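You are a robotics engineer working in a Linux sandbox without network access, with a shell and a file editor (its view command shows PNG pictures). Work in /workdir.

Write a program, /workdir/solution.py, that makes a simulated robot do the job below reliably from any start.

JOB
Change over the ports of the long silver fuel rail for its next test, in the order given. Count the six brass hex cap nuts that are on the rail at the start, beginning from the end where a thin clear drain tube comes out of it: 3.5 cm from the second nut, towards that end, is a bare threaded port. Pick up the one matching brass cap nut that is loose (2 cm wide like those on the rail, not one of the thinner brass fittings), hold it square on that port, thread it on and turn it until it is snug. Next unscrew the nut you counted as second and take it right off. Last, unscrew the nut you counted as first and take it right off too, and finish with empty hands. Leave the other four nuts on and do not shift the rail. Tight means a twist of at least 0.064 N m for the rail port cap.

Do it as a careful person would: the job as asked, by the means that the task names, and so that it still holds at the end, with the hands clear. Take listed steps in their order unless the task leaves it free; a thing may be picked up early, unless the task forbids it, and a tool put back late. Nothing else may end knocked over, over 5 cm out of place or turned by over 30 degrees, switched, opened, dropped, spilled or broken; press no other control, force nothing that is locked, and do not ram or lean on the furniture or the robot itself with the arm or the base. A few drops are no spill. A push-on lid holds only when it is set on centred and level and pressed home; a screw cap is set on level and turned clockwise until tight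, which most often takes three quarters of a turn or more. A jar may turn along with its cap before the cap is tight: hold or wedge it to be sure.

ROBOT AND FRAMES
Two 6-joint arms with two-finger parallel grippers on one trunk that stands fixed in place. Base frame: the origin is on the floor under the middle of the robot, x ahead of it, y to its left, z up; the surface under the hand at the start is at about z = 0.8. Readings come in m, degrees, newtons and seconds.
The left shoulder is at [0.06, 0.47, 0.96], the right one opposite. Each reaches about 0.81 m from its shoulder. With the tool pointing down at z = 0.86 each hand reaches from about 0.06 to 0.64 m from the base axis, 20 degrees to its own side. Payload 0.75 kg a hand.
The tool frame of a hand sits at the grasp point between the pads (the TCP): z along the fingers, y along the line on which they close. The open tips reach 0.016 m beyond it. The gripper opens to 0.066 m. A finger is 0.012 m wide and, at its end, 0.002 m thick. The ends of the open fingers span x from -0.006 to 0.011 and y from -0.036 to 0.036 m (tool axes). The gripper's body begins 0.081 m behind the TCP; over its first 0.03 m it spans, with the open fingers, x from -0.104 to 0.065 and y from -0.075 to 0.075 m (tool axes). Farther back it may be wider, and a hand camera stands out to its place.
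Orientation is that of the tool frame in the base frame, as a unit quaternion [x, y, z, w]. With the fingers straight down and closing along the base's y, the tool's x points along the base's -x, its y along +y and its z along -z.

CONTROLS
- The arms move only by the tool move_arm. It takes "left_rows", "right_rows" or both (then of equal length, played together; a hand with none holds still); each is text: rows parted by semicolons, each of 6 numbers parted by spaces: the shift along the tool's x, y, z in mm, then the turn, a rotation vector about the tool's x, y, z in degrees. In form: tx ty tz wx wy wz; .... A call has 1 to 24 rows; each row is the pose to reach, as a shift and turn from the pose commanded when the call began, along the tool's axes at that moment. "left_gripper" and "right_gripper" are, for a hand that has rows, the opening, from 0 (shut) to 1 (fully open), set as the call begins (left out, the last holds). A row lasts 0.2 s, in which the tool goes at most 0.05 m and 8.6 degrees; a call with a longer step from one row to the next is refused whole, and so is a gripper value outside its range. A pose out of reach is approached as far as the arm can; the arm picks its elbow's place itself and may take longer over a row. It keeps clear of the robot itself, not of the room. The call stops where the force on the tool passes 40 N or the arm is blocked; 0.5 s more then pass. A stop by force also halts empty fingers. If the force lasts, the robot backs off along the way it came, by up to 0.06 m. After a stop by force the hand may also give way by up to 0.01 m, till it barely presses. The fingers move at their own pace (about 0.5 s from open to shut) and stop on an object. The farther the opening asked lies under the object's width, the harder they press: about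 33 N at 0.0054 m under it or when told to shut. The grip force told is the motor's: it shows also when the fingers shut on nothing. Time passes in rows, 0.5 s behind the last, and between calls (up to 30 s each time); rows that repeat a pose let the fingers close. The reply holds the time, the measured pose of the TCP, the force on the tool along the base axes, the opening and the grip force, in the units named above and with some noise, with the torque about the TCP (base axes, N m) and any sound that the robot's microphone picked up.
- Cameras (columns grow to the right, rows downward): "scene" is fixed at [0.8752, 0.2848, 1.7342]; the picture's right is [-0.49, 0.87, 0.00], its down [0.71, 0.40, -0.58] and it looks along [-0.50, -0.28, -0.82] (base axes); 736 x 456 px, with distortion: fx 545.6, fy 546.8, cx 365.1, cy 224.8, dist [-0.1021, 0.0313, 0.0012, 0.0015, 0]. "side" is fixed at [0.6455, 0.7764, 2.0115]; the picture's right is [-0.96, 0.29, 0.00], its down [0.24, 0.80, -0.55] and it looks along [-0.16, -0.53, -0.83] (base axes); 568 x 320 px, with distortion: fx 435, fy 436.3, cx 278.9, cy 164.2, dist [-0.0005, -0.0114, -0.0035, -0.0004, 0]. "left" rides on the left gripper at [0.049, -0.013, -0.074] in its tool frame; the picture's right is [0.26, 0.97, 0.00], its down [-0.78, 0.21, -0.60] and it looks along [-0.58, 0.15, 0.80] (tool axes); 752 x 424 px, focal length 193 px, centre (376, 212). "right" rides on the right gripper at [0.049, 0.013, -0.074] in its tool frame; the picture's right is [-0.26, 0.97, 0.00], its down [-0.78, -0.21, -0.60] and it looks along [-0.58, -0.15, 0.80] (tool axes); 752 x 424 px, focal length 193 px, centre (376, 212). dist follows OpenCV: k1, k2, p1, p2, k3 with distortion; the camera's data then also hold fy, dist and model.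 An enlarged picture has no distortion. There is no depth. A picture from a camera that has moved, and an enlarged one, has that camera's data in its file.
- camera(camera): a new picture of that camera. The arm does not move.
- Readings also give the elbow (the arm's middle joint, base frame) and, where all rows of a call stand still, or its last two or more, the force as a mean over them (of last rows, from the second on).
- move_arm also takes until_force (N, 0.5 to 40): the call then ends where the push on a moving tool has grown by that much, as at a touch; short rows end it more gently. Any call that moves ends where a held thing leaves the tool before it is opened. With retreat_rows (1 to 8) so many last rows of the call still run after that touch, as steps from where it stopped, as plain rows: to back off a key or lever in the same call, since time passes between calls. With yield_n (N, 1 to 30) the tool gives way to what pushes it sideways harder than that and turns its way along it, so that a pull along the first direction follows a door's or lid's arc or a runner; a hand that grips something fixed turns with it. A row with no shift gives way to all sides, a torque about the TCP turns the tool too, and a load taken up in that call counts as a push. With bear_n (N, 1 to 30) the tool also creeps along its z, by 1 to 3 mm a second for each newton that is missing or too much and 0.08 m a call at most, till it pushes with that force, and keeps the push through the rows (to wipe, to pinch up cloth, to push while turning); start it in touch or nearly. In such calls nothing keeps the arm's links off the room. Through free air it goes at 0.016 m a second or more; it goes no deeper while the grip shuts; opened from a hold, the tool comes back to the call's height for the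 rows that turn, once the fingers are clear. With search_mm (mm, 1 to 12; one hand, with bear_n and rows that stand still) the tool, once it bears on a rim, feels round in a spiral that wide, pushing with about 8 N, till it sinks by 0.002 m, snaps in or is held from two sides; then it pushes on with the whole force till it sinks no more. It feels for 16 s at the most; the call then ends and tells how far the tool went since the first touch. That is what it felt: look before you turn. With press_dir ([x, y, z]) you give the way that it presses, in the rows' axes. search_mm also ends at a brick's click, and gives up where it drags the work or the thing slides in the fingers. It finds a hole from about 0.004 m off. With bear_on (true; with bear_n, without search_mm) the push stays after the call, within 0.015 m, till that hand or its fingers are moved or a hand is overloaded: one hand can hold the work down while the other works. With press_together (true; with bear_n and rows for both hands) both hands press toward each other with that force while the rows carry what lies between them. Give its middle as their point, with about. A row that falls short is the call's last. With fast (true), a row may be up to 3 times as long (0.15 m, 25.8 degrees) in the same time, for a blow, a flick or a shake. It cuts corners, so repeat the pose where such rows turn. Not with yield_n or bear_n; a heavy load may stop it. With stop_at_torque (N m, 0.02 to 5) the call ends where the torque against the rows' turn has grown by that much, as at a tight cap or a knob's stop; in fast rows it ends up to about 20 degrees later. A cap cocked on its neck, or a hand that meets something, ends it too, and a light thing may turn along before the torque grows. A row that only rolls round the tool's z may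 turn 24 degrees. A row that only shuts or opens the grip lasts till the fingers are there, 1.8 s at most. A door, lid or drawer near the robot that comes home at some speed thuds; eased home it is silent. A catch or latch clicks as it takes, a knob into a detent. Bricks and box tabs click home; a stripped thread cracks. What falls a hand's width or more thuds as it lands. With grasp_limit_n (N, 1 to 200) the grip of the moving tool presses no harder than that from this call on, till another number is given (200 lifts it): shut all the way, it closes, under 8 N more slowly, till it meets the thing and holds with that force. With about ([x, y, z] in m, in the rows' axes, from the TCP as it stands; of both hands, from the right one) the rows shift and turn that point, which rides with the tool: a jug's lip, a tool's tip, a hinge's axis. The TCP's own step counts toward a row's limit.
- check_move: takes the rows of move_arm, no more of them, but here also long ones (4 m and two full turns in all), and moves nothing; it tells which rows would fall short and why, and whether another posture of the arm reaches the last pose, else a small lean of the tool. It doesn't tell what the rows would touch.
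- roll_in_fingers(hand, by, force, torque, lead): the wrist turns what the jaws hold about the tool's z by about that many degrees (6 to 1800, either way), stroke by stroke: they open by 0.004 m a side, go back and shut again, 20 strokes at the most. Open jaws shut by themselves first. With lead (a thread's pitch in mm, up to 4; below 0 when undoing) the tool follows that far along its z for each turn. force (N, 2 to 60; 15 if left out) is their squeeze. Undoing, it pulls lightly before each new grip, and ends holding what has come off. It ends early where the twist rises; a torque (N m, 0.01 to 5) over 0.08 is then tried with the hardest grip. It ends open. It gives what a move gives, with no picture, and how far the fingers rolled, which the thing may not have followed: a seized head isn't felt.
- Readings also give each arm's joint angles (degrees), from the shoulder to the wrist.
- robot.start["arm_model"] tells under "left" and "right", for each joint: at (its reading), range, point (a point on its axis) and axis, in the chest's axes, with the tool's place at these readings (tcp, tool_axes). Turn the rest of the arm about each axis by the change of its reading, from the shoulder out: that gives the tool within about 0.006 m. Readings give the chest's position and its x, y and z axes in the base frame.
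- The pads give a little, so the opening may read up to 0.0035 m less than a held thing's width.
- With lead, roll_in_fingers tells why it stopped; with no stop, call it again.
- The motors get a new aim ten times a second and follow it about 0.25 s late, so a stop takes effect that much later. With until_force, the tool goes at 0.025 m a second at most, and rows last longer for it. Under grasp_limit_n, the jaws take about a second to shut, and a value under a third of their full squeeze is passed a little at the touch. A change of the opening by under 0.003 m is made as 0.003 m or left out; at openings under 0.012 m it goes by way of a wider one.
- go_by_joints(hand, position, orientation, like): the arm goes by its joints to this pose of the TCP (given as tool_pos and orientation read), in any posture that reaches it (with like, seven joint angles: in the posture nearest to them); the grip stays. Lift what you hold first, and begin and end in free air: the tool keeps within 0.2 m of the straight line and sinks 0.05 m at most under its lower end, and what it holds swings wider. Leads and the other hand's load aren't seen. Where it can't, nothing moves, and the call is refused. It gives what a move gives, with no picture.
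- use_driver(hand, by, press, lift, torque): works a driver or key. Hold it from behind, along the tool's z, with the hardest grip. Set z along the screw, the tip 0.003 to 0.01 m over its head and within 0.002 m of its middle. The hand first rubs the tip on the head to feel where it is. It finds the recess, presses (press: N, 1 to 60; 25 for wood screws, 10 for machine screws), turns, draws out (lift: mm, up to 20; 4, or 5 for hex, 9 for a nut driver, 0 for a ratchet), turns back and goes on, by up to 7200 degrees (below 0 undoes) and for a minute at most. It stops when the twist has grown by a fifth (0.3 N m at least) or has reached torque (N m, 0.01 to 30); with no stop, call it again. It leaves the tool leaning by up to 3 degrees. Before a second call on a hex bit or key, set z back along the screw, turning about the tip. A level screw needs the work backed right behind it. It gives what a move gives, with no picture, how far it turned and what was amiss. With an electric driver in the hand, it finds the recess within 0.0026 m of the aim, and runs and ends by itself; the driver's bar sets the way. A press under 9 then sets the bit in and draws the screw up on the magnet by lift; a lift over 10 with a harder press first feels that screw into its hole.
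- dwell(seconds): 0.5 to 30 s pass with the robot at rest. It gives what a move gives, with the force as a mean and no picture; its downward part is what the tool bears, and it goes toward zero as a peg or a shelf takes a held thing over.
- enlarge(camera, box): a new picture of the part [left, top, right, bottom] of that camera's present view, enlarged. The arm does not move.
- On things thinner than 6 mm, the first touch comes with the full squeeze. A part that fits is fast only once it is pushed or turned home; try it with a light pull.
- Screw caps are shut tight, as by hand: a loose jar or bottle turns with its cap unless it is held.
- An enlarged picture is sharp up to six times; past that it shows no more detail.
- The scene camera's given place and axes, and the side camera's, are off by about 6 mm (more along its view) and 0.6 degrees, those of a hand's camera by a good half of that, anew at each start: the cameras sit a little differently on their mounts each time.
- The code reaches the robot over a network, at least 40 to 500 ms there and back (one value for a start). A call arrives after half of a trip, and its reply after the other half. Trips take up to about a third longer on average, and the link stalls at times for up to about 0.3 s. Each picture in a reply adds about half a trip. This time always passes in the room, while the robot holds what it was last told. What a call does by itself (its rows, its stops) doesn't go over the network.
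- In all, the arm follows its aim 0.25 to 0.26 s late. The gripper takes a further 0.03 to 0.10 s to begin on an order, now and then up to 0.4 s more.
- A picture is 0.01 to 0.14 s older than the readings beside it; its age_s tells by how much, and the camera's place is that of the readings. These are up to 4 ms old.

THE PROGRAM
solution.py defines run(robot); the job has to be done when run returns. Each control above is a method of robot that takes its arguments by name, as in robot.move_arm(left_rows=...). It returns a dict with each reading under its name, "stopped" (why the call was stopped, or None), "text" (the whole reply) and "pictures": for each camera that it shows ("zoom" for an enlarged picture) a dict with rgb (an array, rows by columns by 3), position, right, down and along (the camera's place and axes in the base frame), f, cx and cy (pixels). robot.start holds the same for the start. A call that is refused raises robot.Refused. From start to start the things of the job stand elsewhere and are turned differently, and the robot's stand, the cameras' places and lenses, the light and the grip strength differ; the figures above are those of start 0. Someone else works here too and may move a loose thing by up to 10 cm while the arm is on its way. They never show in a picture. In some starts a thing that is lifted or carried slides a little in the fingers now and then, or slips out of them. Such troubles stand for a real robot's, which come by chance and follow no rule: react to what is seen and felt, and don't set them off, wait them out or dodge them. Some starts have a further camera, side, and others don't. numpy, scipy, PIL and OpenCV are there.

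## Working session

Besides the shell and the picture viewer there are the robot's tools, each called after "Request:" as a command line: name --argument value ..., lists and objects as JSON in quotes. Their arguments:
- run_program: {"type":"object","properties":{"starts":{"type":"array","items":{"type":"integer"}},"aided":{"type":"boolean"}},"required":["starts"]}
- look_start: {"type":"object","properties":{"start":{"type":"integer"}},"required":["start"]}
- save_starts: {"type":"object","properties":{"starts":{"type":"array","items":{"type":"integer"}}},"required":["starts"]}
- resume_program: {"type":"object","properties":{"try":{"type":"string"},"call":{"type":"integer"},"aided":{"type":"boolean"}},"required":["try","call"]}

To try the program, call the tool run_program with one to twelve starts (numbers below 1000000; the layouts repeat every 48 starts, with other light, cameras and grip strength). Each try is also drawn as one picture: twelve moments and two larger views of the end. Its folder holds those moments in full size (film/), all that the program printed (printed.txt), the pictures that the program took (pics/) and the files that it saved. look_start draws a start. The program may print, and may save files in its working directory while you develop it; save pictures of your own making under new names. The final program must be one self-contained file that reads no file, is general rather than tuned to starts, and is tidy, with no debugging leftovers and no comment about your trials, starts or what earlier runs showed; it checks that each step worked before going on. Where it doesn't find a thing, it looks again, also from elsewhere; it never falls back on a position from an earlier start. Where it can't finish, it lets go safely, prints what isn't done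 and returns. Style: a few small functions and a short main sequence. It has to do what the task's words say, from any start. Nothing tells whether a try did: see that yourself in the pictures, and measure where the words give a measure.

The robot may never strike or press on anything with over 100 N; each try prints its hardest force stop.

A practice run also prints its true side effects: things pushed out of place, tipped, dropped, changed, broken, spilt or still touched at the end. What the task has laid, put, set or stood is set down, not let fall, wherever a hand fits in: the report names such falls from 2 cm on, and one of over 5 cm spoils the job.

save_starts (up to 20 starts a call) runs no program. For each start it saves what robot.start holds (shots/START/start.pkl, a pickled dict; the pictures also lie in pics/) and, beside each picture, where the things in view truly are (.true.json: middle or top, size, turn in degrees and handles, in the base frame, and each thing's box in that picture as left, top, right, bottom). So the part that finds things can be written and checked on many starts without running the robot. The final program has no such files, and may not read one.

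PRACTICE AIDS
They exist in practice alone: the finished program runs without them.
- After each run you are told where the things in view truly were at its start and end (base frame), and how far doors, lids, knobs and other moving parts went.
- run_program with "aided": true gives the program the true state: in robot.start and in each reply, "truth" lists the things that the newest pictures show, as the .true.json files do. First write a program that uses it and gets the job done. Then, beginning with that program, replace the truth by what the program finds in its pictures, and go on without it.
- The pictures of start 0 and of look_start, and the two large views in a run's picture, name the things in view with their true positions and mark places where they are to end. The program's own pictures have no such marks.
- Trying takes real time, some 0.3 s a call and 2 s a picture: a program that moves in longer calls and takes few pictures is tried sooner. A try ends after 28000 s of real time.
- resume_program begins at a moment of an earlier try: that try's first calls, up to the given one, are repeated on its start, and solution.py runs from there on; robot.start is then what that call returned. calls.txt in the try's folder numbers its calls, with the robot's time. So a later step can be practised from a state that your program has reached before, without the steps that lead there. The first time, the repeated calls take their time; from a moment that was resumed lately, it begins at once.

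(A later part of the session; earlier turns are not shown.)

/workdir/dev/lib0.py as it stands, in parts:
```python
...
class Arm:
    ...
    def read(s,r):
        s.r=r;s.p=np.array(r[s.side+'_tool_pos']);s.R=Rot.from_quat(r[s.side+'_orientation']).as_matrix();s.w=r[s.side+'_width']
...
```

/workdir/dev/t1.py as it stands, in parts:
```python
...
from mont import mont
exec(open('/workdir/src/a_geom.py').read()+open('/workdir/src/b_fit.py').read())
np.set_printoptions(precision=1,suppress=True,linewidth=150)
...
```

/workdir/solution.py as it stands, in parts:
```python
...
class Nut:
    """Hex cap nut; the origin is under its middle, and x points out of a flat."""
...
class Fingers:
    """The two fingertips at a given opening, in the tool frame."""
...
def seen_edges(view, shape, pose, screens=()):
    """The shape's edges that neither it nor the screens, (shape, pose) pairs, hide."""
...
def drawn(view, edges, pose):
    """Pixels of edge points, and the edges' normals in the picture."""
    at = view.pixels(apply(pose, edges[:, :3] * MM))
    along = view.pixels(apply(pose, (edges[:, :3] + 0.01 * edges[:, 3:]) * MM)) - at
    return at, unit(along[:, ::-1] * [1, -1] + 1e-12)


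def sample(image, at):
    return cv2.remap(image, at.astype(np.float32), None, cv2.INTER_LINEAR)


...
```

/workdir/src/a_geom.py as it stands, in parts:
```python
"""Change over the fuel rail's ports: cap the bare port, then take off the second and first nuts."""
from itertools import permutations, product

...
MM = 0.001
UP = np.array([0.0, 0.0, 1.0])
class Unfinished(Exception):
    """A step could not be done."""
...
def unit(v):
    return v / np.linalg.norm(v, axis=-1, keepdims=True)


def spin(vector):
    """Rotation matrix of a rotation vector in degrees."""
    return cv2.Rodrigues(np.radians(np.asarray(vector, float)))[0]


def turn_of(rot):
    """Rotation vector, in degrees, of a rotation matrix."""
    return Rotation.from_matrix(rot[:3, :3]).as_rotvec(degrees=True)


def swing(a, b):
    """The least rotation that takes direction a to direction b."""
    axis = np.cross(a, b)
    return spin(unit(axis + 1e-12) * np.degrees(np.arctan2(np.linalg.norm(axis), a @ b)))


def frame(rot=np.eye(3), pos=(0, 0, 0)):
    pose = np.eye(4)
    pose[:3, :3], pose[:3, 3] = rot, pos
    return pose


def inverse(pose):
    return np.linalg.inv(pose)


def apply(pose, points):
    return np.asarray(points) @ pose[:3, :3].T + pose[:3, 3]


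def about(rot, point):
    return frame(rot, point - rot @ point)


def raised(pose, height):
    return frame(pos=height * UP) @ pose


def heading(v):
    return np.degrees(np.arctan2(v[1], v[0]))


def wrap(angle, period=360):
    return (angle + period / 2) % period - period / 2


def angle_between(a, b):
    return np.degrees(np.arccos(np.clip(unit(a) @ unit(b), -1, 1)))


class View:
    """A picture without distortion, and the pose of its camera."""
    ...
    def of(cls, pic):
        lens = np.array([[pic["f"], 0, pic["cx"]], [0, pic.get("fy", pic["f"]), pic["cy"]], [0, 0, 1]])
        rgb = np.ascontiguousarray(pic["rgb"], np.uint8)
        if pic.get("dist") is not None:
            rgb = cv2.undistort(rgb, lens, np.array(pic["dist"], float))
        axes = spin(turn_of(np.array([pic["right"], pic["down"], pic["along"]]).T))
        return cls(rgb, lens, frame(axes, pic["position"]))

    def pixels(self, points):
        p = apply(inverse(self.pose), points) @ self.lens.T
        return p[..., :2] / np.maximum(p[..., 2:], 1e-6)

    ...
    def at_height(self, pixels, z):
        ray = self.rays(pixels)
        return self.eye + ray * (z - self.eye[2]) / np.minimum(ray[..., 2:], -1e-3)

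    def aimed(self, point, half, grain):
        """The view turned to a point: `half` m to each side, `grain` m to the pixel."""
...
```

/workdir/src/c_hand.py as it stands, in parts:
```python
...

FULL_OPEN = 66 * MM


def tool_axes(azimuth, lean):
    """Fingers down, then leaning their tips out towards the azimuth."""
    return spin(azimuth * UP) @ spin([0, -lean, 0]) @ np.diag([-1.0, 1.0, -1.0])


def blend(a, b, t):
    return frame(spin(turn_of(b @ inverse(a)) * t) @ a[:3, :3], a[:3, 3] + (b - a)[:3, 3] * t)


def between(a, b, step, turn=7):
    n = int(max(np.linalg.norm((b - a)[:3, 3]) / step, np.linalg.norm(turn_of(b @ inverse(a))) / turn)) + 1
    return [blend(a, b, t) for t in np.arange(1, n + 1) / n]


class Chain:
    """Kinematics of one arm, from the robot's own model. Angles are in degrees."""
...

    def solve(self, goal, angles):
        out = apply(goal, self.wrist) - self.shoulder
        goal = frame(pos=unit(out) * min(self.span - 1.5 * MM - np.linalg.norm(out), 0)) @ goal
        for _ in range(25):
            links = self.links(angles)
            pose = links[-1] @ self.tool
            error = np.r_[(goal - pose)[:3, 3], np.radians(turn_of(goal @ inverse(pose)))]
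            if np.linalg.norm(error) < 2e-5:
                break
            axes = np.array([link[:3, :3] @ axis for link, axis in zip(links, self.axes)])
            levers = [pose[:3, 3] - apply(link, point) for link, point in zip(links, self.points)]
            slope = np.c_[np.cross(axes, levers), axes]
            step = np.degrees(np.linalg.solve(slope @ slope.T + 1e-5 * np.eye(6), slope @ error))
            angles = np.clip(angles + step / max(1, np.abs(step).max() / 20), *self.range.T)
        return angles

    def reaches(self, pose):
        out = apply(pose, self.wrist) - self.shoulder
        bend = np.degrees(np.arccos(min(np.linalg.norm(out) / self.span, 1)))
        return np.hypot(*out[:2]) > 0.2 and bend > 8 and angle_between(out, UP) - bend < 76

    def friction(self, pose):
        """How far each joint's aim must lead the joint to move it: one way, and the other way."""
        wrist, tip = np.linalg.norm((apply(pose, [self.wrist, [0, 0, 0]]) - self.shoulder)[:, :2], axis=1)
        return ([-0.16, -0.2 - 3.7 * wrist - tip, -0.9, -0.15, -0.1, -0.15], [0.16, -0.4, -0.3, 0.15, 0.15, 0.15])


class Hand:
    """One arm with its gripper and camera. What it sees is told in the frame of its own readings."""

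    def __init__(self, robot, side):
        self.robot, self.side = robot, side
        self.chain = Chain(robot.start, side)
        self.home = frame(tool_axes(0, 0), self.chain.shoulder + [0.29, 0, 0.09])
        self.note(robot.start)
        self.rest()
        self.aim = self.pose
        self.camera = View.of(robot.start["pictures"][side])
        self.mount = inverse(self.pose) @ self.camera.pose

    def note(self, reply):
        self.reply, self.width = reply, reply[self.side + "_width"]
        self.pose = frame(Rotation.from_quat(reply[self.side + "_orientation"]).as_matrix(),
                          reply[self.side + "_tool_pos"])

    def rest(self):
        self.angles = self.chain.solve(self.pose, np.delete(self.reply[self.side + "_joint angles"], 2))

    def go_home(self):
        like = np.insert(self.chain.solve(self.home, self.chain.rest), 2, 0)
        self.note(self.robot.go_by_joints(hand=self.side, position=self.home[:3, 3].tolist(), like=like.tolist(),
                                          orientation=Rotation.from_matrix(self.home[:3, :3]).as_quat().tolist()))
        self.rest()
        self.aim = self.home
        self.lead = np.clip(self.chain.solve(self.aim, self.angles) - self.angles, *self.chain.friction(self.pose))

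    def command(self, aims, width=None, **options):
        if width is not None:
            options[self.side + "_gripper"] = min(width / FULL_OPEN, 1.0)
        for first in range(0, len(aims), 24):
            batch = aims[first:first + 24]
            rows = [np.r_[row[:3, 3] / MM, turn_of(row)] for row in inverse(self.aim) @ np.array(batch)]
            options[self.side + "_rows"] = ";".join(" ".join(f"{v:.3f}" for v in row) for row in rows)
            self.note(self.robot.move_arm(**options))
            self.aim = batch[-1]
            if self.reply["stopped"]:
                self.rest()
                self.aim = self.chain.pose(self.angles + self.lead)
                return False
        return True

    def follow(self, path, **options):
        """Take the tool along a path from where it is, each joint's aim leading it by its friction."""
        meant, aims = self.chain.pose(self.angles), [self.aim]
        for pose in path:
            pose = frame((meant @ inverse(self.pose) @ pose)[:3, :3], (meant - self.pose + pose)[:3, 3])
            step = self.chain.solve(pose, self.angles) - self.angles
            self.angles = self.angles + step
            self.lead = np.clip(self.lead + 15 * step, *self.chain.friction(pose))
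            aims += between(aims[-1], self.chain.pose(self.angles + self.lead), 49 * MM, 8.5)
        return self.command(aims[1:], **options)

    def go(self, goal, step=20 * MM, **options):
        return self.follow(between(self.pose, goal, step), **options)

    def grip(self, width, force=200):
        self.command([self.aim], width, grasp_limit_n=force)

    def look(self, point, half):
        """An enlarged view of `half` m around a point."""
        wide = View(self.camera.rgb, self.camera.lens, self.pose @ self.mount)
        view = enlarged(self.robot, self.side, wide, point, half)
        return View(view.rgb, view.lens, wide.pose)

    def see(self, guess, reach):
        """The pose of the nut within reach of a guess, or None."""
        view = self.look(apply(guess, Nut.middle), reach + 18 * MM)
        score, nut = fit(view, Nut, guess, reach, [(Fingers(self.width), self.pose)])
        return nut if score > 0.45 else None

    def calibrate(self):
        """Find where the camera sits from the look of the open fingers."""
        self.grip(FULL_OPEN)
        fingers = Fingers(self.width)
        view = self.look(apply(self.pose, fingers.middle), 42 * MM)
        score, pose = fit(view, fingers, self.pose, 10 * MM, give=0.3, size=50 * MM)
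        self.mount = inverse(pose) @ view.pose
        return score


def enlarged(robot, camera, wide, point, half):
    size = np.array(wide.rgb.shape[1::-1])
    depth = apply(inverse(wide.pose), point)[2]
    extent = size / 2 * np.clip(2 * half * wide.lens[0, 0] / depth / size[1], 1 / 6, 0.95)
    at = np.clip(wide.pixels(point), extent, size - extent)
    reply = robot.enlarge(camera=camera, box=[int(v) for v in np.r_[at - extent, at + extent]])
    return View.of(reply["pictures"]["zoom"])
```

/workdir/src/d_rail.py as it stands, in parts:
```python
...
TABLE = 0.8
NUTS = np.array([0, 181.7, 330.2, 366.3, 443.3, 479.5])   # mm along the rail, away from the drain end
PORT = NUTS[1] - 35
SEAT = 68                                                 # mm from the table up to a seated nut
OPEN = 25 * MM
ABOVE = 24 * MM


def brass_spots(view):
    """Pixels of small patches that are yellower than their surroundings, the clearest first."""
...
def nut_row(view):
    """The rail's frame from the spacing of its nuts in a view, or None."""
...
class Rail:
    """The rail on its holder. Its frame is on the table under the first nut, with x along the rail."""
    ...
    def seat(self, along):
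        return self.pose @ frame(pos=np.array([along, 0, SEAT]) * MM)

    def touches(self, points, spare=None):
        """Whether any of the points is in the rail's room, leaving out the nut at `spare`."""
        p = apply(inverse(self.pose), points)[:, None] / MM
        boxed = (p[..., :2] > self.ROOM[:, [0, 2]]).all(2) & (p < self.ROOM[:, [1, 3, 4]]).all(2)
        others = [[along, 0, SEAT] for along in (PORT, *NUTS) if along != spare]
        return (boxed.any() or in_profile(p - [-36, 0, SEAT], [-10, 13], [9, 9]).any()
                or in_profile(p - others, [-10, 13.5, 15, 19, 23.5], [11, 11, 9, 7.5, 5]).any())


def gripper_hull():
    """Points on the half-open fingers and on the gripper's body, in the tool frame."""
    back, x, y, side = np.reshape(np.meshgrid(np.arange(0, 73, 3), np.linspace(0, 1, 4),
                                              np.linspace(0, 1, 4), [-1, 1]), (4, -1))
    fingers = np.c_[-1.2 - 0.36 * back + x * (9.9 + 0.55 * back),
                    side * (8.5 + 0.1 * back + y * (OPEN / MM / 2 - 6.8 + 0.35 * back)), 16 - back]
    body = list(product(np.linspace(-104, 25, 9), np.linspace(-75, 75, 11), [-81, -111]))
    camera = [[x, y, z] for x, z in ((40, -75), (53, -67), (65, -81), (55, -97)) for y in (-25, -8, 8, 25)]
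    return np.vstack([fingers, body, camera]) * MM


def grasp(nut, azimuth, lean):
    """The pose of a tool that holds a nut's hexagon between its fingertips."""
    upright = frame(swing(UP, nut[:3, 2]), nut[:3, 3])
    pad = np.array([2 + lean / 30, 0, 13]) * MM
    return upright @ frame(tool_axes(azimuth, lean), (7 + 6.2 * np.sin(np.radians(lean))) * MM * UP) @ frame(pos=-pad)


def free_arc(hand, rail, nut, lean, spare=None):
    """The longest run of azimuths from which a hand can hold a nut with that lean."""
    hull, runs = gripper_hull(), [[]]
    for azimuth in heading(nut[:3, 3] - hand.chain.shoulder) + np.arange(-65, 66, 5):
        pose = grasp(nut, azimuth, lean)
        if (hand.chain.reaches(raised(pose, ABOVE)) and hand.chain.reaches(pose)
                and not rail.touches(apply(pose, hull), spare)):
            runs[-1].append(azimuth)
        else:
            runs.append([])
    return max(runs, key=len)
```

View /workdir/dev/m.png

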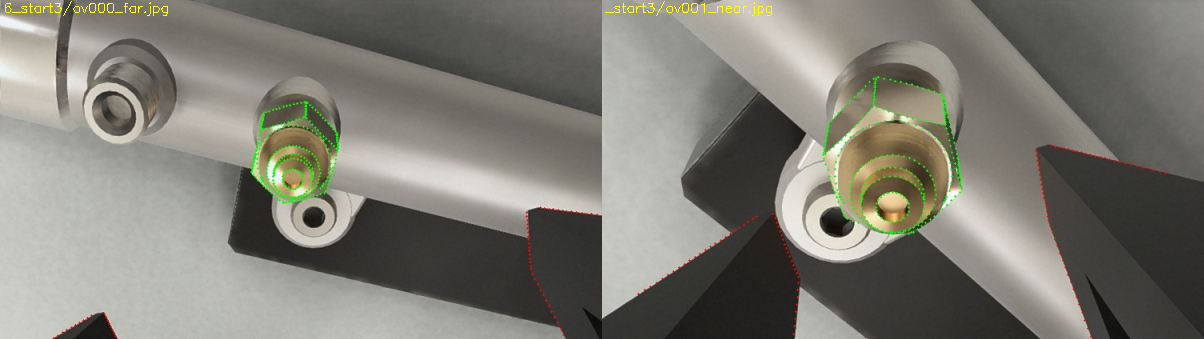

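```bash
cd /workdir && python3 - <<'EOF'
s=open('src/c_hand.py').read()
a=s.index('    def reaches(self, pose):');b=s.index('    def friction(self')
s=s[:a]+'''    def reaches(self, pose):
        """Whether a pose leaves the elbow and the wrist bent and the shoulder off its stop."""
        out = apply(pose, self.wrist) - self.shoulder
        bend = np.degrees(np.arccos(min(np.linalg.norm(out) / self.span, 1)))
        slope = angle_between(out, UP)
        down, aside, _ = pose[:3, 2] @ spin(heading(out) * UP) @ spin([0, slope + bend, 0])
        return np.hypot(*out[:2]) > 0.2 and bend > 8 and slope - bend < 76 and (down > 0.2 or abs(aside) > 0.35)

'''+s[b:]
a=s.index('class Hand:');b=s.index('def enlarged(')
s=s[:a]+'''class Hand:
    """One arm with its gripper and camera. What it sees is told in the frame of its own readings."""

    def __init__(self, robot, side):
        self.robot, self.side, self.tilt = robot, side, np.eye(3)
        self.chain = Chain(robot.start, side)
        self.note(robot.start)
        self.camera = View.of(robot.start["pictures"][side])
        self.mount = inverse(self.pose) @ self.camera.pose
        self.home = frame(tool_axes(0, 0), self.chain.shoulder + [0.29, 0, 0.09])
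        self.jump(self.home)
        self.calibrate()

    def note(self, reply):
        self.reply, self.width = reply, reply[self.side + "_width"]
        self.pose = frame(self.tilt @ Rotation.from_quat(reply[self.side + "_orientation"]).as_matrix(),
                          reply[self.side + "_tool_pos"])

    def as_read(self, pose):
        return frame(self.tilt.T @ pose[:3, :3], pose[:3, 3])

    def level(self, upright):
        """Correct the tool's tilt by a thing that is known to stand upright; returns that thing's pose."""
        righting = about(swing(upright[:3, 2], UP), self.pose[:3, 3])
        self.tilt, self.pose = righting[:3, :3] @ self.tilt, righting @ self.pose
        return righting @ upright

    def take_stock(self):
        self.angles = self.chain.solve(self.as_read(self.pose), np.delete(self.reply[self.side + "_joint angles"], 2))

    def jump(self, goal):
        """Go by the joints through free air, as near to the goal as is easily reached."""
        goal = self.chain.within(self.as_read(goal), 8 * MM)
        like = self.chain.solve(goal, np.array([heading(goal[:3, 3] - self.chain.shoulder), 30, 60, 0, 60, 0]))
        self.note(self.robot.go_by_joints(hand=self.side, position=goal[:3, 3].tolist(),
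                                          orientation=Rotation.from_matrix(goal[:3, :3]).as_quat().tolist(),
                                          like=np.insert(like, 2, 0).tolist()))
        self.take_stock()
        self.aim = goal
        self.lead = np.clip(self.chain.solve(goal, self.angles) - self.angles, *self.chain.friction(goal))

    def command(self, aims, width=None, **options):
        if width is not None:
            options[self.side + "_gripper"] = min(width / FULL_OPEN, 1.0)
        for first in range(0, len(aims), 24):
            batch = aims[first:first + 24]
            rows = [np.r_[row[:3, 3] / MM, turn_of(row)] for row in inverse(self.aim) @ np.array(batch)]
            options[self.side + "_rows"] = ";".join(" ".join(f"{v:.3f}" for v in row) for row in rows)
            self.note(self.robot.move_arm(**options))
            self.aim = batch[-1]
            if self.reply["stopped"]:
                self.take_stock()
                self.aim = self.chain.pose(self.angles + self.lead)
                return

    def follow(self, path, **options):
        """Take the tool along a path from where it is, each joint's aim leading it by its friction."""
        meant, aims = self.chain.pose(self.angles), [self.aim]
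        for pose in path:
            pose = frame((meant @ inverse(self.pose) @ pose)[:3, :3], (meant - self.pose + pose)[:3, 3])
            step = self.chain.solve(pose, self.angles) - self.angles
            self.angles = self.angles + step
            self.lead = np.clip(self.lead + 15 * step, *self.chain.friction(pose))
            aims += between(aims[-1], self.chain.pose(self.angles + self.lead), 49 * MM, 8.5)
        self.command(aims[1:], **options)

    def go(self, goal, step=15 * MM, **options):
        if np.linalg.norm(turn_of(goal @ inverse(self.pose))) < 1.2:
            goal = frame(self.pose[:3, :3], goal[:3, 3])
        self.follow(between(self.pose, goal, step), **options)

    def strain(self):
        """How far the tool is held back from where it is meant to be."""
        return (self.chain.pose(self.angles) - self.pose)[:3, 3]

    def relax(self):
        self.go(frame(pos=-self.strain()) @ self.pose)

    def travel(self, goal):
        """Rise to the height for travel, and go over the goal."""
        if self.pose[2, 3] < TRAVEL - 20 * MM:
            self.go(raised(self.pose, TRAVEL - self.pose[2, 3]), 25 * MM)
        self.jump(raised(goal, max(TRAVEL - goal[2, 3], 0)))

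    def grip(self, width, force=200):
        self.command([self.aim], width, grasp_limit_n=force)

    def holds(self):
        return 13 * MM < self.width < 22 * MM

    def look(self, point, half):
        """An enlarged view of `half` m around a point."""
        wide = View(self.camera.rgb, self.camera.lens, self.pose @ self.mount)
        view = enlarged(self.robot, self.side, wide, point, half)
        return View(view.rgb, view.lens, wide.pose)

    def see(self, guess, reach, shape=Nut, screens=(), give=5):
        """The pose of a nut, or another shape, within reach of a guess."""
        view = self.look(apply(guess, shape.middle), reach + 18 * MM)
        score, pose = fit(view, shape, guess, reach, [(Fingers(self.width), self.pose), *screens], give)
        if score < 0.45:
            raise Unfinished(f"the {self.side} hand lost sight of the {shape.__name__.lower()}")
        return pose

    def calibrate(self):
        """Find where the camera sits from the look of the open fingers."""
        self.grip(FULL_OPEN)
        fingers = Fingers(self.width)
        view = self.look(apply(self.pose, fingers.middle), 42 * MM)
        score, pose = fit(view, fingers, self.pose, 10 * MM, give=0.3, size=50 * MM)
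        self.mount = inverse(pose) @ view.pose


'''+s[b:]
s=s.replace('''    def solve(self, goal, angles):
        out = apply(goal, self.wrist) - self.shoulder
        goal = frame(pos=unit(out) * min(self.span - 1.5 * MM - np.linalg.norm(out), 0)) @ goal
''','''    def within(self, goal, spare):
        out = apply(goal, self.wrist) - self.shoulder
        return frame(pos=unit(out) * min(self.span - spare - np.linalg.norm(out), 0)) @ goal

    def solve(self, goal, angles):
        goal = self.within(goal, 1.5 * MM)
''').replace("FULL_OPEN = 66 * MM\n","FULL_OPEN = 66 * MM\nTRAVEL = 1.0\n")
open('src/c_hand.py','w').write(s)
s=open('src/d_rail.py').read()
a=s.index('def free_arc(')
s=s[:a]+'''def across_flats(nut, azimuth):
    """The nearest azimuth at which the fingers face two flats."""
    return azimuth - wrap(azimuth - heading(nut[:3, 0]) - 30, 60)


def can_hold(hand, rail, pose, spare=None):
    return (all(hand.chain.reaches(hand.as_read(raised(pose, height))) for height in (0, ABOVE))
            and not rail.touches(apply(pose, HULL), spare))


def free_arc(hand, rail, along, lean):
    """The ends of the longest run of azimuths from which a hand can hold a nut on the rail."""
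    nut, runs = rail.seat(along), [[]]
    for azimuth in heading(nut[:3, 3] - hand.chain.shoulder) + np.arange(-66, 67, 3):
        if can_hold(hand, rail, grasp(nut, azimuth, lean), along):
            runs[-1].append(azimuth)
        else:
            runs.append([])
    run = max(runs, key=len) or [0]
    return run[0], run[-1]


def best_stance(hands, rail, along):
    """The hand, lean and arc that give long strokes with little lean."""
    stances = [(hand, lean, free_arc(hand, rail, along, lean)) for hand in hands for lean in LEANS]
    stances = [stance for stance in stances if np.ptp(stance[2]) > 15]
    if not stances:
        raise Unfinished("no hand can turn the nut where the rail stands")
    return max(stances, key=lambda s: np.interp(np.ptp(s[2]), [0, 66, 120, 126], [0, 130, 135, 150]) - s[1])


'''
s=s.replace("ABOVE = 24 * MM\n","ABOVE = 24 * MM\nLEANS = (0, 10, 20, 25, 30, 35, 40, 45, 50, 55)\n").replace('''camera]) * MM
''','''camera]) * MM


HULL = gripper_hull()
''')
open('src/d_rail.py','w').write(s)
EOF
cat > src/e_find.py <<'EOF'
# ---------------------------------------------------------------- finding things

def overviews(robot):
    """Fresh views from the fixed cameras."""
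    for name in ("scene", "side"):
        if name in robot.start["pictures"]:
            yield name, View.of(robot.camera(camera=name)["pictures"][name])


def find_rail(robot):
    for _, view in overviews(robot):
        pose = nut_row(view)
        if pose is not None:
            return Rail(pose)
    raise Unfinished("the rail was not found")


def registered(view, rail):
    """The shift that brings a view's rail onto the known one."""
    seen = nut_row(view)
    return frame() if seen is None else frame(pos=(rail.seat(PORT) - Rail(seen).seat(PORT))[:3, 3])


def find_cap(robot, rail):
    for name, view in overviews(robot):
        shift = registered(view, rail)
        spots = view.at_height(brass_spots(view), TABLE + 14 * MM)
        for spot in sorted(spots, key=lambda p: np.linalg.norm(p - rail.seat(PORT)[:3, 3])):
            if rail.hides(apply(shift, spot), view.eye) or np.linalg.norm(spot - rail.seat(PORT)[:3, 3]) > 0.5:
                continue
            guess = frame(pos=[*spot[:2], TABLE])
            score, nut = fit(enlarged(robot, name, view, spot, 30 * MM), Nut, guess, 8 * MM, give=1)
            if score > 0.5:
                middle = view.at_height(view.pixels(apply(nut, Nut.middle)), TABLE + Nut.middle[2])
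                return shift @ frame(spin(heading(nut[:3, 0]) * UP), middle - Nut.middle)
    raise Unfinished("the loose cap nut was not found")


def spot(hand, guess, radius=45 * MM):
    """From high above, find the standing nut nearest to a guess."""
    middle = apply(guess, Nut.middle)
    view = hand.look(middle, radius + 20 * MM).aimed(middle, radius + 20 * MM, 2 * MM)
    offsets = view.at_height(brass_spots(view), middle[2]) - middle
    for offset in sorted(offsets, key=np.linalg.norm)[:3]:
        with suppress(Unfinished):
            return hand.level(hand.see(frame(pos=offset) @ guess, 14 * MM))
    raise Unfinished(f"the {hand.side} hand does not see the nut")


def sight_rail(hand, rail, along):
    """Move the rail's frame to where this hand sees one of its nuts."""
    rail.pose = frame(pos=(spot(hand, rail.seat(along)) - rail.seat(along))[:3, 3]) @ rail.pose


def free_places(robot, rail, near):
    """Places of bare mat, the roomy and near ones first."""
    _, view = next(overviews(robot))
    view = View(view.rgb, view.lens, registered(view, rail) @ view.pose)
    grain, steps = 3 * MM, np.arange(-130, 131)
    grid = np.dstack([*np.meshgrid(steps, steps), 0 * np.outer(steps, steps)]) * grain + [*near[:2], TABLE]
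    light = cv2.GaussianBlur(np.log(sample(view.rgb, view.pixels(grid)).min(2) + np.float32(10)), (0, 0), 1)
    bare = (light > np.percentile(light, 85) - 0.45) & (cv2.morphologyEx(light, cv2.MORPH_GRADIENT, None) < 0.1)
    room = cv2.distanceTransform(np.pad(bare, 1).astype(np.uint8), cv2.DIST_L2, 5)[1:-1:5, 1:-1:5] * grain
    places, room = grid[::5, ::5][room > 30 * MM], room[room > 30 * MM]
    return places[np.argsort(np.linalg.norm(places - near, axis=1) - 6 * np.minimum(room, 55 * MM))]


EOF
python3 - <<'EOF'
s=open('/workdir/src/d_rail.py').read()
s=s.replace('''    def touches(self''','''    def hides(self, point, eye):
        """Whether the line of sight to a point runs through a nut on the rail."""
        tops = apply(self.pose, np.array([[along, 0, SEAT + 16] for along in NUTS]) * MM)
        return np.linalg.norm(np.cross(tops - point, unit(eye - point)), axis=1).min() < 9 * MM

    def touches(self''')
open('/workdir/src/d_rail.py','w').write(s)
s=open('/workdir/src/a_geom.py').read()
s=s.replace("from itertools","from contextlib import suppress\nfrom itertools")
open('/workdir/src/a_geom.py','w').write(s)
EOF
cat > src/f_job.py <<'EOF'
# ---------------------------------------------------------------- handling a nut

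def line_up(hand, nut, azimuth, lean, height=0.0):
    """By sight, bring the open fingers round a nut, or that high above it. Returns the nut's pose."""
    for slack in np.linspace(1, 2.5, 8):
        nut = hand.see(nut, 7 * MM)
        goal = raised(grasp(nut, azimuth, lean), height)
        miss = (goal - hand.pose)[:3, 3] @ spin(azimuth * UP) / MM
        if np.all(np.abs(miss) < slack * np.array([1.3, 0.9, 1.8])) and np.linalg.norm(
                turn_of(goal @ inverse(hand.pose))) < 1.6 * slack:
            return nut
        hand.go(goal)
    raise Unfinished("the fingers could not be lined up with the nut")


def lower(hand, goal, beyond=8 * MM):
    """Let a held nut down towards a goal until something bears it. Returns whether something did."""
    hand.go(raised(goal, min((hand.pose - goal)[2, 3], 8 * MM)), 8 * MM)
    free = hand.strain()[2]
    for _ in range(12):
        hand.go(raised(goal, (hand.pose - goal)[2, 3] - 3 * MM), 2 * MM)
        if hand.strain()[2] < free - 6 * MM:
            return True
        if (goal - hand.pose)[2, 3] > beyond:
            break
    return False


class Wrench:
    """A hand that swings about the axis of a nut on the rail. A leaning hand's readings stray along
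    the swing, so it first goes over the arc and notes where the nut appears from each side."""

    def __init__(self, hands, rail, along):
        hand, lean, arc = best_stance(hands, rail, along)
        clear_for(hand, hands)
        hand.grip(OPEN)
        hand.travel(grasp(rail.seat(along), np.mean(arc), lean))
        sight_rail(hand, rail, along)
        self.hand, self.lean, self.arc = best_stance([hand], rail, along)
        self.marks, self.track = np.linspace(*self.arc, 5 if self.lean else 2), [rail.seat(along)]
        self.azimuth = np.mean(self.arc)
        hand.go(raised(grasp(self.track[0], self.azimuth, self.lean), ABOVE + 10 * MM))
        self.nut = hand.level(hand.see(self.track.pop(), 12 * MM))
        for mark in self.marks:
            hand.follow([raised(grasp(self.nut, a, self.lean), ABOVE) for a in self.sweep(mark)])
            self.nut = hand.see(self.nut, 12 * MM)
            self.track.append(self.nut)
        line_up(hand, self.nut, self.azimuth, self.lean, ABOVE)
        hand.go(self.pose_at(self.azimuth), 8 * MM)

    def sweep(self, azimuth):
        start, self.azimuth = self.azimuth, azimuth
        return np.linspace(start, azimuth, int(abs(azimuth - start) / 6) + 2)[1:]

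    def nut_at(self, azimuth):
        k = min(np.interp(azimuth, self.marks, range(len(self.marks))), len(self.marks) - 1.001)
        return blend(*self.track[int(k):int(k) + 2], k % 1)

    def pose_at(self, azimuth):
        return grasp(self.nut_at(azimuth), azimuth, self.lean)

    def take_hold(self, way, force):
        """Open, swing back against the way of turning, and grip two flats."""
        back = self.arc[way < 0]
        start = across_flats(self.nut, back + 28 * way)
        if np.ptp(self.arc) - abs(start - back) < 20:
            start = back
        self.hand.grip(OPEN)
        self.hand.follow([self.pose_at(a) for a in self.sweep(start)])
        guess = frame(self.nut[:3, :3], self.nut_at(start)[:3, 3])
        self.nut = line_up(self.hand, guess, start, self.lean)
        self.track = frame(pos=(self.nut - guess)[:3, 3]) @ self.track
        self.hand.grip(0, force)
        if not self.hand.holds():
            raise Unfinished("the fingers missed the nut")

    def turn(self, by, push=0.0):
        """Swing the gripping hand by up to that many degrees; returns how far it and the nut went."""
        hand, start, before = self.hand, self.azimuth, self.hand.pose
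        held = inverse(self.pose_at(start)) @ frame(pos=-hand.strain() - push * UP) @ before
        hand.follow([self.pose_at(a) @ held for a in self.sweep(np.clip(start + by, *self.arc))])
        guess = hand.pose @ inverse(before) @ self.nut
        self.nut = hand.see(guess, 5 * MM)
        swung = turn_of(hand.pose @ inverse(before))[2]
        return swung, swung + wrap(turn_of(self.nut @ inverse(guess))[2], 60)


def clear_for(hand, hands):
    for other in hands:
        if other is not hand and np.linalg.norm((other.pose - other.home)[:3, 3]) > 0.05:
            other.travel(other.home)


def pick_up(robot, hands, rail):
    """Take the loose cap with a lean that also suits the port. Returns the hand, lean and cap's pose in it."""
    cap = find_cap(robot, rail)
    for lean, hand in product(LEANS, hands):
        out = across_flats(cap, heading(cap[:3, 3] - hand.chain.shoulder))
        sides = [a for a in (out, out - 60, out + 60) if can_hold(hand, rail, grasp(cap, a, lean))]
        if sides and np.ptp(free_arc(hand, rail, PORT, lean)) > 45:
            break
    else:
        raise Unfinished("no hand can bring the cap nut to the port")
    clear_for(hand, hands)
    hand.grip(OPEN)
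    hand.travel(grasp(cap, sides[0], lean))
    cap = spot(hand, cap)
    azimuth = across_flats(cap, sides[0])
    hand.go(raised(grasp(cap, azimuth, lean), 80 * MM))
    cap = hand.level(hand.see(cap, 12 * MM))
    for height in (ABOVE, 0):
        hand.go(raised(grasp(cap, azimuth, lean), height), 8 * MM)
        cap = line_up(hand, cap, across_flats(cap, azimuth), lean, height)
    hand.grip(0, 30)
    held = inverse(hand.pose) @ cap
    hand.go(raised(hand.pose, 30 * MM), 8 * MM)
    return hand, lean, inverse(hand.pose) @ hand.see(hand.pose @ held, 7 * MM)


def set_on_port(hand, rail, lean, held):
    azimuth = np.mean(free_arc(hand, rail, PORT, lean))
    hand.travel(grasp(rail.seat(NUTS[1]), azimuth, lean))
    sight_rail(hand, rail, NUTS[1])
    port = rail.seat(PORT)

    def over(height):
        tool = inverse(held)
        return frame(spin((azimuth + 90 - heading(tool[:3, 1])) * UP), port[:3, 3] + height * UP) @ tool

    hand.go(over(45 * MM))
    port = hand.level(hand.see(port, 12 * MM, Port, [(Nut, hand.pose @ held)], 3))
    hand.go(over(18 * MM), 8 * MM)
    for _ in range(8):
        held = inverse(hand.pose) @ hand.see(hand.pose @ held, 5 * MM)
        with suppress(Unfinished):
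            print('PORT again', (hand.see(port, 4 * MM, Port, [(Nut, hand.pose @ held)], 0.3) - port)[:3, 3] * 1000)
        if np.linalg.norm((over(0) - hand.pose)[:2, 3]) < 0.7 * MM:
            break
        hand.go(over(16 * MM))
    lower(hand, over(3 * MM), 4 * MM)
    cap = hand.see(hand.pose @ held, 5 * MM)
    print('SEATED', (cap - port)[:3, 3] * 1000, np.degrees(cap[:2, 2]))
    if (cap - port)[2, 3] > 6 * MM:
        raise Unfinished("the cap nut did not go onto the port")
    hand.relax()
    hand.grip(OPEN)
    hand.go(raised(hand.pose, 35 * MM), 8 * MM)


def tighten(hands, rail):
    wrench, total = Wrench(hands, rail, PORT), 0
    while total < 1500:
        wrench.take_hold(-1, 20)
        lag = 0
        while wrench.azimuth > wrench.arc[0]:
            swung, turned = wrench.turn(-21, 3 * MM)
            total, lag = total - swung, lag + turned - swung
            print('TURN', round(total), round(lag, 1))
            if lag > 8:
                wrench.hand.relax()
                wrench.hand.grip(OPEN)
                wrench.hand.go(raised(wrench.hand.pose, 35 * MM), 8 * MM)
                return
        wrench.hand.relax()
    raise Unfinished("the cap nut did not come tight")


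def take_off(robot, hands, rail, along):
    wrench, total = Wrench(hands, rail, along), 0
    hand = wrench.hand
    while total < 1500:
        wrench.take_hold(1, 28)
        total += wrench.turn(180)[1]
        print('TURN', round(total))
        if total > 700:
            held, seated = inverse(hand.pose) @ wrench.nut, wrench.nut
            for _ in range(2):
                hand.go(raised(seated @ inverse(held), 6 * MM), 3 * MM)
            if (hand.see(hand.pose @ held, 7 * MM) - seated)[2, 3] > 3 * MM:
                hand.go(raised(seated @ inverse(held), 30 * MM), 4 * MM)
                return set_down(robot, hand, rail, wrench.lean, held)
        hand.relax()
    raise Unfinished("the nut did not come off")


def set_down(robot, hand, rail, lean, held):
    held = inverse(hand.pose) @ hand.see(hand.pose @ held, 7 * MM)
    for place, aside in product(free_places(robot, rail, hand.pose[:3, 3]), (0, 35, -35)):
        azimuth = heading(place - hand.chain.shoulder) + aside
        goal = grasp(frame(pos=place), azimuth, lean)
        if can_hold(hand, rail, goal):
            break
    hand.travel(goal)
    hand.go(raised(goal, 25 * MM))
    held = inverse(hand.pose) @ hand.see(hand.pose @ held, 7 * MM)
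    print('LOWER', lower(hand, raised(goal, 4 * MM), 20 * MM))
    nut = hand.pose @ held
    hand.relax()
    hand.grip(30 * MM)
    hand.go(raised(hand.pose, 35 * MM), 8 * MM)
    hand.see(nut, 10 * MM)


def run(robot):
    hands = [Hand(robot, side) for side in ("left", "right")]
    rail = find_rail(robot)
    hand, lean, held = pick_up(robot, hands, rail)
    set_on_port(hand, rail, lean, held)
    tighten(hands, rail)
    take_off(robot, hands, rail, NUTS[1])
    take_off(robot, hands, rail, NUTS[0])
    clear_for(None, hands)
EOF
cat > dev/trace.py <<'EOF'


# ======== development tracing (not part of the final program)
import pickle,time,functools
np.set_printoptions(precision=1,suppress=True,linewidth=200)
def extra(r):
    return [l for l in r['text'].split('\n') if l and not l.startswith(('left_','right_','chest','time_s')) and 'joints allow' not in l]
def ps(P):
    return '%s tilt %s yaw %.1f'%(P[:3,3]*1000,np.degrees(P[:2,2]),wrap(heading(P[:3,0]),60))
NCALL=[0]
class Counted:
    def __init__(s,robot): s.r=robot;s.Refused=robot.Refused;s.start=robot.start
    def __getattr__(s,n):
        f=getattr(s.r,n)
        def g(**k):
            NCALL[0]+=1;r=f(**k);s.last=r;return r
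        return g
_fit=fit
def fit(view,shape,guess,reach,screens=(),give=5.0,size=17*MM):
    q,P=_fit(view,shape,guess,reach,screens,give,size)
    name=getattr(shape,'__name__','Fingers')
    im=view.rgb[...,::-1].copy();e=seen_edges(view,shape,P,screens)
    if len(e):
        for p in drawn(view,e,P)[0]: cv2.circle(im,tuple(int(np.clip(round(x),-9999,9999)) for x in p),1,(0,255,0),-1)
    cv2.imwrite('ov%04d.jpg'%NCALL[0],im,[cv2.IMWRITE_JPEG_QUALITY,70])
    tool=''
    if screens:
        T=inverse(screens[0][1])@P;tool='tool %s ax %s'%(T[:3,3]*1000,np.degrees(np.arcsin(T[:2,2])))
    print('%4d   fit %s %.2f'%(NCALL[0],name,q),ps(P),'d',(P-guess)[:3,3]*1000,tool)
    return q,P
_note=Hand.note
def note(h,r):
    _note(h,r);k=h.side
    if hasattr(h,'angles'):
        print('%4d %s t%.0f'%(NCALL[0],k[0],r['time_s']),h.pose[:3,3]*1000,'az %.0f'%(heading(h.pose[:3,1])-90),'strain',h.strain()*1000,'F',r[k+'_ft_force'],'Tz',r[k+'_torque'][2],'w %.1f'%(h.width*1000),r[k+'_grasp_force'],r['stopped'] or '',extra(r) or '')
Hand.note=note
def traced(f):
    @functools.wraps(f)
    def g(*a,**k):
        print('>>',f.__qualname__,[round(float(x),3) for x in a if isinstance(x,(int,float))]);r=f(*a,**k)
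        if f.__name__=='best_stance': print('<< STANCE',r[0].side,r[1],np.round(r[2]))
        return r
    return g
for _n in 'best_stance find_cap spot line_up lower pick_up set_on_port tighten take_off set_down'.split():
    if _n in globals(): globals()[_n]=traced(globals()[_n])
Wrench.take_hold=traced(Wrench.take_hold)
_run=run
def run(robot):
    t=time.time()
    try: _run(Counted(robot))
    finally: print('\n'*45+'REAL %.0f s'%(time.time()-t))
EOF
cat src/[a-f]_*.py dev/trace.py > solution.py; python3 -c "import ast;ast.parse(open('solution.py').read())"
```

```text
(no output)
```

Request:
run_program --starts '[15,28]' --aided true

```text
start 15: the program crashed; ended at 35 s after 39 calls; force stops 0; side effects: rail cap is still touched; picture: runs/011_start15/film.png
truly, at the start (base frame, m): fuel rail assembly middle [0.45, 0.045, 0.844], turned -179.0 degrees; rail port cap middle [0.364, 0.161, 0.879], turned -179.0 degrees; rail port cap middle [0.363, 0.197, 0.879], turned -179.0 degrees; rail port cap middle [0.374, -0.169, 0.879], turned -179.0 degrees; rail port cap middle [0.369, 0.012, 0.879], turned -179.0 degrees; rail port cap middle [0.361, 0.274, 0.879], turned -179.0 degrees; holder drain tube middle [0.427, 0.077, 0.845]; rail port cap middle [0.359, 0.31, 0.879], turned -179.0 degrees; rail port cap middle [0.3, 0.0, 0.811], turned -90.0 degrees; rail drain tube middle [0.205, -0.282, 0.841]; small centring ring middle [0.684, 0.121, 0.807], turned -90.0 degrees; drilled centring ring middle [0.689, -0.095, 0.807], turned -90.0 degrees; two-clip lead housing middle [0.651, 0.316, 0.808], turned -179.0 degrees; large centring ring middle [0.683, 0.018, 0.807], turned -90.0 degrees
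truly, at the end (base frame, m): fuel rail assembly middle [0.45, 0.045, 0.844], turned -179.0 degrees; rail port cap middle [0.342, -0.007, 0.977], turned -107.0 degrees; rail port cap middle [0.369, 0.012, 0.879], turned -179.0 degrees; holder drain tube middle [0.427, 0.077, 0.845]; rail port cap middle [0.374, -0.169, 0.879], turned -179.0 degrees; rail port cap middle [0.364, 0.161, 0.879], turned -179.0 degrees; rail port cap middle [0.359, 0.31, 0.879], turned -179.0 degrees; rail port cap middle [0.363, 0.197, 0.879], turned -179.0 degrees; rail port cap middle [0.361, 0.274, 0.879], turned -179.0 degrees; rail drain tube middle [0.205, -0.282, 0.841]; crocodile clip middle [0.635, 0.527, 0.804], turned -90.0 degrees; clip jaw lever middle [0.635, 0.54, 0.804], turned to -0.0 degrees (shut 0.0, open 26.0); large centring ring middle [0.683, 0.018, 0.807], turned -90.0 degrees; two-clip lead middle [0.655, 0.427, 0.802]; two-clip lead middle [0.661, 0.425, 0.803]; drilled centring ring middle [0.689, -0.095, 0.807], turned -90.0 degrees
truly, parts that move: clip jaw lever turns from 0 (shut) to 26 (open) degrees: -0 at the start, -0 to -0 on the way, -0 at the end; clip jaw lever turns from 0 (shut) to 26 (open) degrees: -0 at the start, -0 to -0 on the way, -0 at the end; socket latch button slides from 0 (shut) to 4 (open) mm: -0 at the start, -0 to -0 on the way, -0 at the end; test key slides from 0 (shut) to 2 (open) mm: -0 at the start, -0 to -0 on the way, -0 at the end; power key slides from 0 (shut) to 2 (open) mm: -0 at the start, -0 to -0 on the way, -0 at the end; clip jaw lever turns from 0 (shut) to 26 (open) degrees: -0 at the start, -0 to -0 on the way, -0 at the end
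0.2 -0.4 -0.4] F [-8.1, -17.6, 1.6] Tz -0.03 w 25.2 0.0  
  31   fit Nut 0.71 [306.9  -5.2 798.7] tilt [0.1 0. ] yaw -13.9 d [ 0.3  0.  -0.1] tool [ 1.8 -0.2 17.9] ax [ 0.2 -0.3]
  32 r t28 [307.3  -3.5 816.5] az 76 strain [-0.  -0.3 -0.3] F [-9.5, -19.7, 0.4] Tz 0.02 w 16.0 32.7  
  33 r t30 [306.6  -2.3 844.2] az 76 strain [ 0.7 -1.5  2. ] F [0.3, -1.4, -8.6] Tz 0.01 w 16.0 33.0  
  34   fit Nut 0.67 [306.1  -4.1 826.3] tilt [0.5 0.3] yaw -14.3 d [-0.  -0.  -0.2] tool [ 1.7 -0.  17.9] ax [ 0.  -0.2]
>> set_on_port [0.0]
  35 r t32 [ 306.9   -3.2 1001.4] az 76 strain [ 0.4 -0.6  0.6] F [-12.3, -23.4, -9.8] Tz -0.01 w 16.0 33.0  
  36 r t34 [350.6  -8.6 983.1] az 56 strain [-43.3   4.8  18.9] F [-6.2, -9.9, -0.4] Tz 0.04 w 16.0 32.8  
>> spot []
  38   fit Nut 0.27 [370.9   6.4 864.8] tilt [-2.1  1. ] yaw 3.6 d [-0.4 -0.3 -3.2] tool [-25.4  -8.7 118. ] ax [1.1 2.3]
  39   fit Nut 0.25 [415.1  45.6 848.8] tilt [ 2.9 -1.3] yaw 10.2 d [  9.5   5.8 -19.2] tool [-82.7 -23.8 133.1] ax [ 0.3 -3.1]













































REAL 67 s
Traceback (most recent call last):
  File "solution.py", line 938, in run
    try: _run(Counted(robot))
         ~~~~^^^^^^^^^^^^^^^^
  File "solution.py", line 884, in run
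    set_on_port(hand, rail, lean, held)
    ~~~~~~~~~~~^^^^^^^^^^^^^^^^^^^^^^^^
  File "solution.py", line 928, in g
    print('>>',f.__qualname__,[round(float(x),3) for x in a if isinstance(x,(int,float))]);r=f(*a,**k)
                                                                                             ~^^^^^^^^
  File "solution.py", line 799, in set_on_port
    sight_rail(hand, rail, NUTS[1])
    ~~~~~~~~~~^^^^^^^^^^^^^^^^^^^^^
  File "solution.py", line 661, in sight_rail
    rail.pose = frame(pos=(spot(hand, rail.seat(along)) - rail.seat(along))[:3, 3]) @ rail.pose
                           ~~~~^^^^^^^^^^^^^^^^^^^^^^^^
  File "solution.py", line 928, in g
    print('>>',f.__qualname__,[round(float(x),3) for x in a if isinstance(x,(int,float))]);r=f(*a,**k)
                                                                                             ~^^^^^^^^
  File "solution.py", line 656, in spot
    raise Unfinished(f"the {hand.side} hand does not see the nut")
<run_path>.Unfinished: the right hand does not see the nut

start 28: the program crashed; ended at 49 s after 44 calls; force stops 0; side effects: rail cap is still touched; picture: runs/011_start28/film.png
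truly, at the start (base frame, m): fuel rail assembly middle [0.498, -0.061, 0.844], turned 0.0 degrees; rail port cap middle [0.35, -0.1, 0.811], turned -90.0 degrees; holder drain tube middle [0.521, -0.094, 0.845]; rail port cap middle [0.579, 0.151, 0.879], turned 0.0 degrees; rail port cap middle [0.581, -0.179, 0.879], turned 0.0 degrees; rail port cap middle [0.581, -0.215, 0.879], turned 0.0 degrees; rail port cap middle [0.58, -0.03, 0.879], turned 0.0 degrees; rail port cap middle [0.582, -0.292, 0.879], turned 0.0 degrees; rail port cap middle [0.582, -0.328, 0.879], turned 0.0 degrees
truly, at the end (base frame, m): fuel rail assembly middle [0.498, -0.061, 0.844], turned 0.0 degrees; rail port cap middle [0.581, 0.002, 0.889], turned -85.0 degrees; rail port cap middle [0.58, -0.03, 0.879], turned 0.0 degrees; holder drain tube middle [0.521, -0.094, 0.845]; rail port cap middle [0.579, 0.151, 0.879], turned 0.0 degrees; small centring ring middle [0.734, 0.021, 0.807], turned -90.0 degrees; rail port cap middle [0.581, -0.179, 0.879], turned 0.0 degrees; large centring ring middle [0.733, -0.082, 0.807], turned -90.0 degrees; rail port cap middle [0.581, -0.215, 0.879], turned 0.0 degrees; short cap screw middle [0.789, 0.046, 0.808], turned -90.0 degrees; short cap screw middle [0.807, 0.047, 0.808], turned -90.0 degrees; two-clip lead housing middle [0.701, 0.216, 0.808], turned -179.0 degrees; short cap screw middle [0.827, 0.05, 0.808], turned -90.0 degrees; drilled centring ring middle [0.739, -0.195, 0.807], turned -90.0 degrees; A15 lead housing middle [0.738, 0.222, 0.808], turned -180.0 degrees; rail port cap middle [0.582, -0.292, 0.879], turned 0.0 degrees
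truly, parts that move: clip jaw lever turns from 0 (shut) to 26 (open) degrees: -0 at the start, -0 to -0 on the way, -0 at the end; clip jaw lever turns from 0 (shut) to 26 (open) degrees: -0 at the start, -0 to -0 on the way, -0 at the end; socket latch button slides from 0 (shut) to 4 (open) mm: -0 at the start, -0 to -0 on the way, -0 at the end; test key slides from 0 (shut) to 2 (open) mm: -0 at the start, -0 to -0 on the way, -0 at the end
  -0.  936. ] az -42 strain [-0.8 -0.9  1.1] F [-1.6, 0.0, 4.9] Tz 0.01 w 16.2 33.0  
  33   fit Port 0.88 [574.9  -6.6 870.6] tilt [ 0.1 -0.4] yaw -29.4 d [-1.2 -2.5  1.5] tool [33.7 -2.5 56.4] ax [-36.   -1.4]
  34 l t40 [570.   -5.4 914.4] az -42 strain [ 0.7  0.6 -1.6] F [5.1, -5.3, 6.3] Tz -0.01 w 16.2 32.5  
  35   fit Nut 0.76 [573.4  -8.7 891.4] tilt [-0.1  0.6] yaw -10.4 d [-0.1  0.1  0. ] tool [ 9.7  0.4 21.4] ax [-35.7  -1.1]
  36   fit Port 0.86 [574.7  -7.1 870.7] tilt [-0.1  0.1] yaw -29.4 d [-0.3 -0.1  0. ] tool [22.   2.9 38. ] ax [-36.   -1.4]
PORT again [-0.3 -0.1  0. ]
  37 l t42 [571.8  -3.3 906.7] az -42 strain [ 0.6 -0.   1.4] F [-6.5, 5.2, 4.0] Tz 0.03 w 16.2 32.8  
  38   fit Nut 0.76 [575.   -6.6 883.7] tilt [0.5 0.5] yaw -11.5 d [-0.1 -0.1 -0. ] tool [ 9.8  0.2 21.4] ax [-35.8  -0.6]
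  39   fit Port 0.82 [574.3  -7.1 870.3] tilt [ 0. -0.] yaw -29.4 d [-0.7 -0.1 -0.4] tool [17.8 -0.3 32.1] ax [-35.9  -1.3]
PORT again [-0.7 -0.1 -0.4]
>> lower [0.004]
  40 l t45 [571.5  -4.3 904.3] az -42 strain [0.8 0.3 1.8] F [-6.3, 6.2, 3.8] Tz 0.01 w 16.2 33.0  
  41 l t46 [572.7  -4.3 902.4] az -42 strain [-0.3  0.7  0.7] F [12.4, -11.7, 9.5] Tz 0.07 w 16.2 33.4  
  42 l t47 [572.6  -4.9 902.8] az -42 strain [-1.3  1.6 -2.7] F [17.3, -13.8, -1.7] Tz 0.01 w 16.2 33.3  
  43 l t48 [571.   -5.2 903.1] az -42 strain [-0.6  2.9 -6. ] F [27.8, -25.3, 1.1] Tz 0.01 w 16.2 33.2  
  44   fit Nut 0.76 [574.5  -8.7 880.1] tilt [-0.2  0.9] yaw -11.4 d [ 0. -0. -0.] tool [ 9.7  0.2 21.4] ax [-35.9  -0.5]
SEATED [-0.5 -1.6  9.5] [-0.2  0.9]













































REAL 56 s
Traceback (most recent call last):
  File "solution.py", line 938, in run
    try: _run(Counted(robot))
         ~~~~^^^^^^^^^^^^^^^^
  File "solution.py", line 884, in run
    set_on_port(hand, rail, lean, held)
    ~~~~~~~~~~~^^^^^^^^^^^^^^^^^^^^^^^^
  File "solution.py", line 928, in g
    print('>>',f.__qualname__,[round(float(x),3) for x in a if isinstance(x,(int,float))]);r=f(*a,**k)
                                                                                             ~^^^^^^^^
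  File "solution.py", line 820, in set_on_port
    raise Unfinished("the cap nut did not go onto the port")
<run_path>.Unfinished: the cap nut did not go onto the port
```

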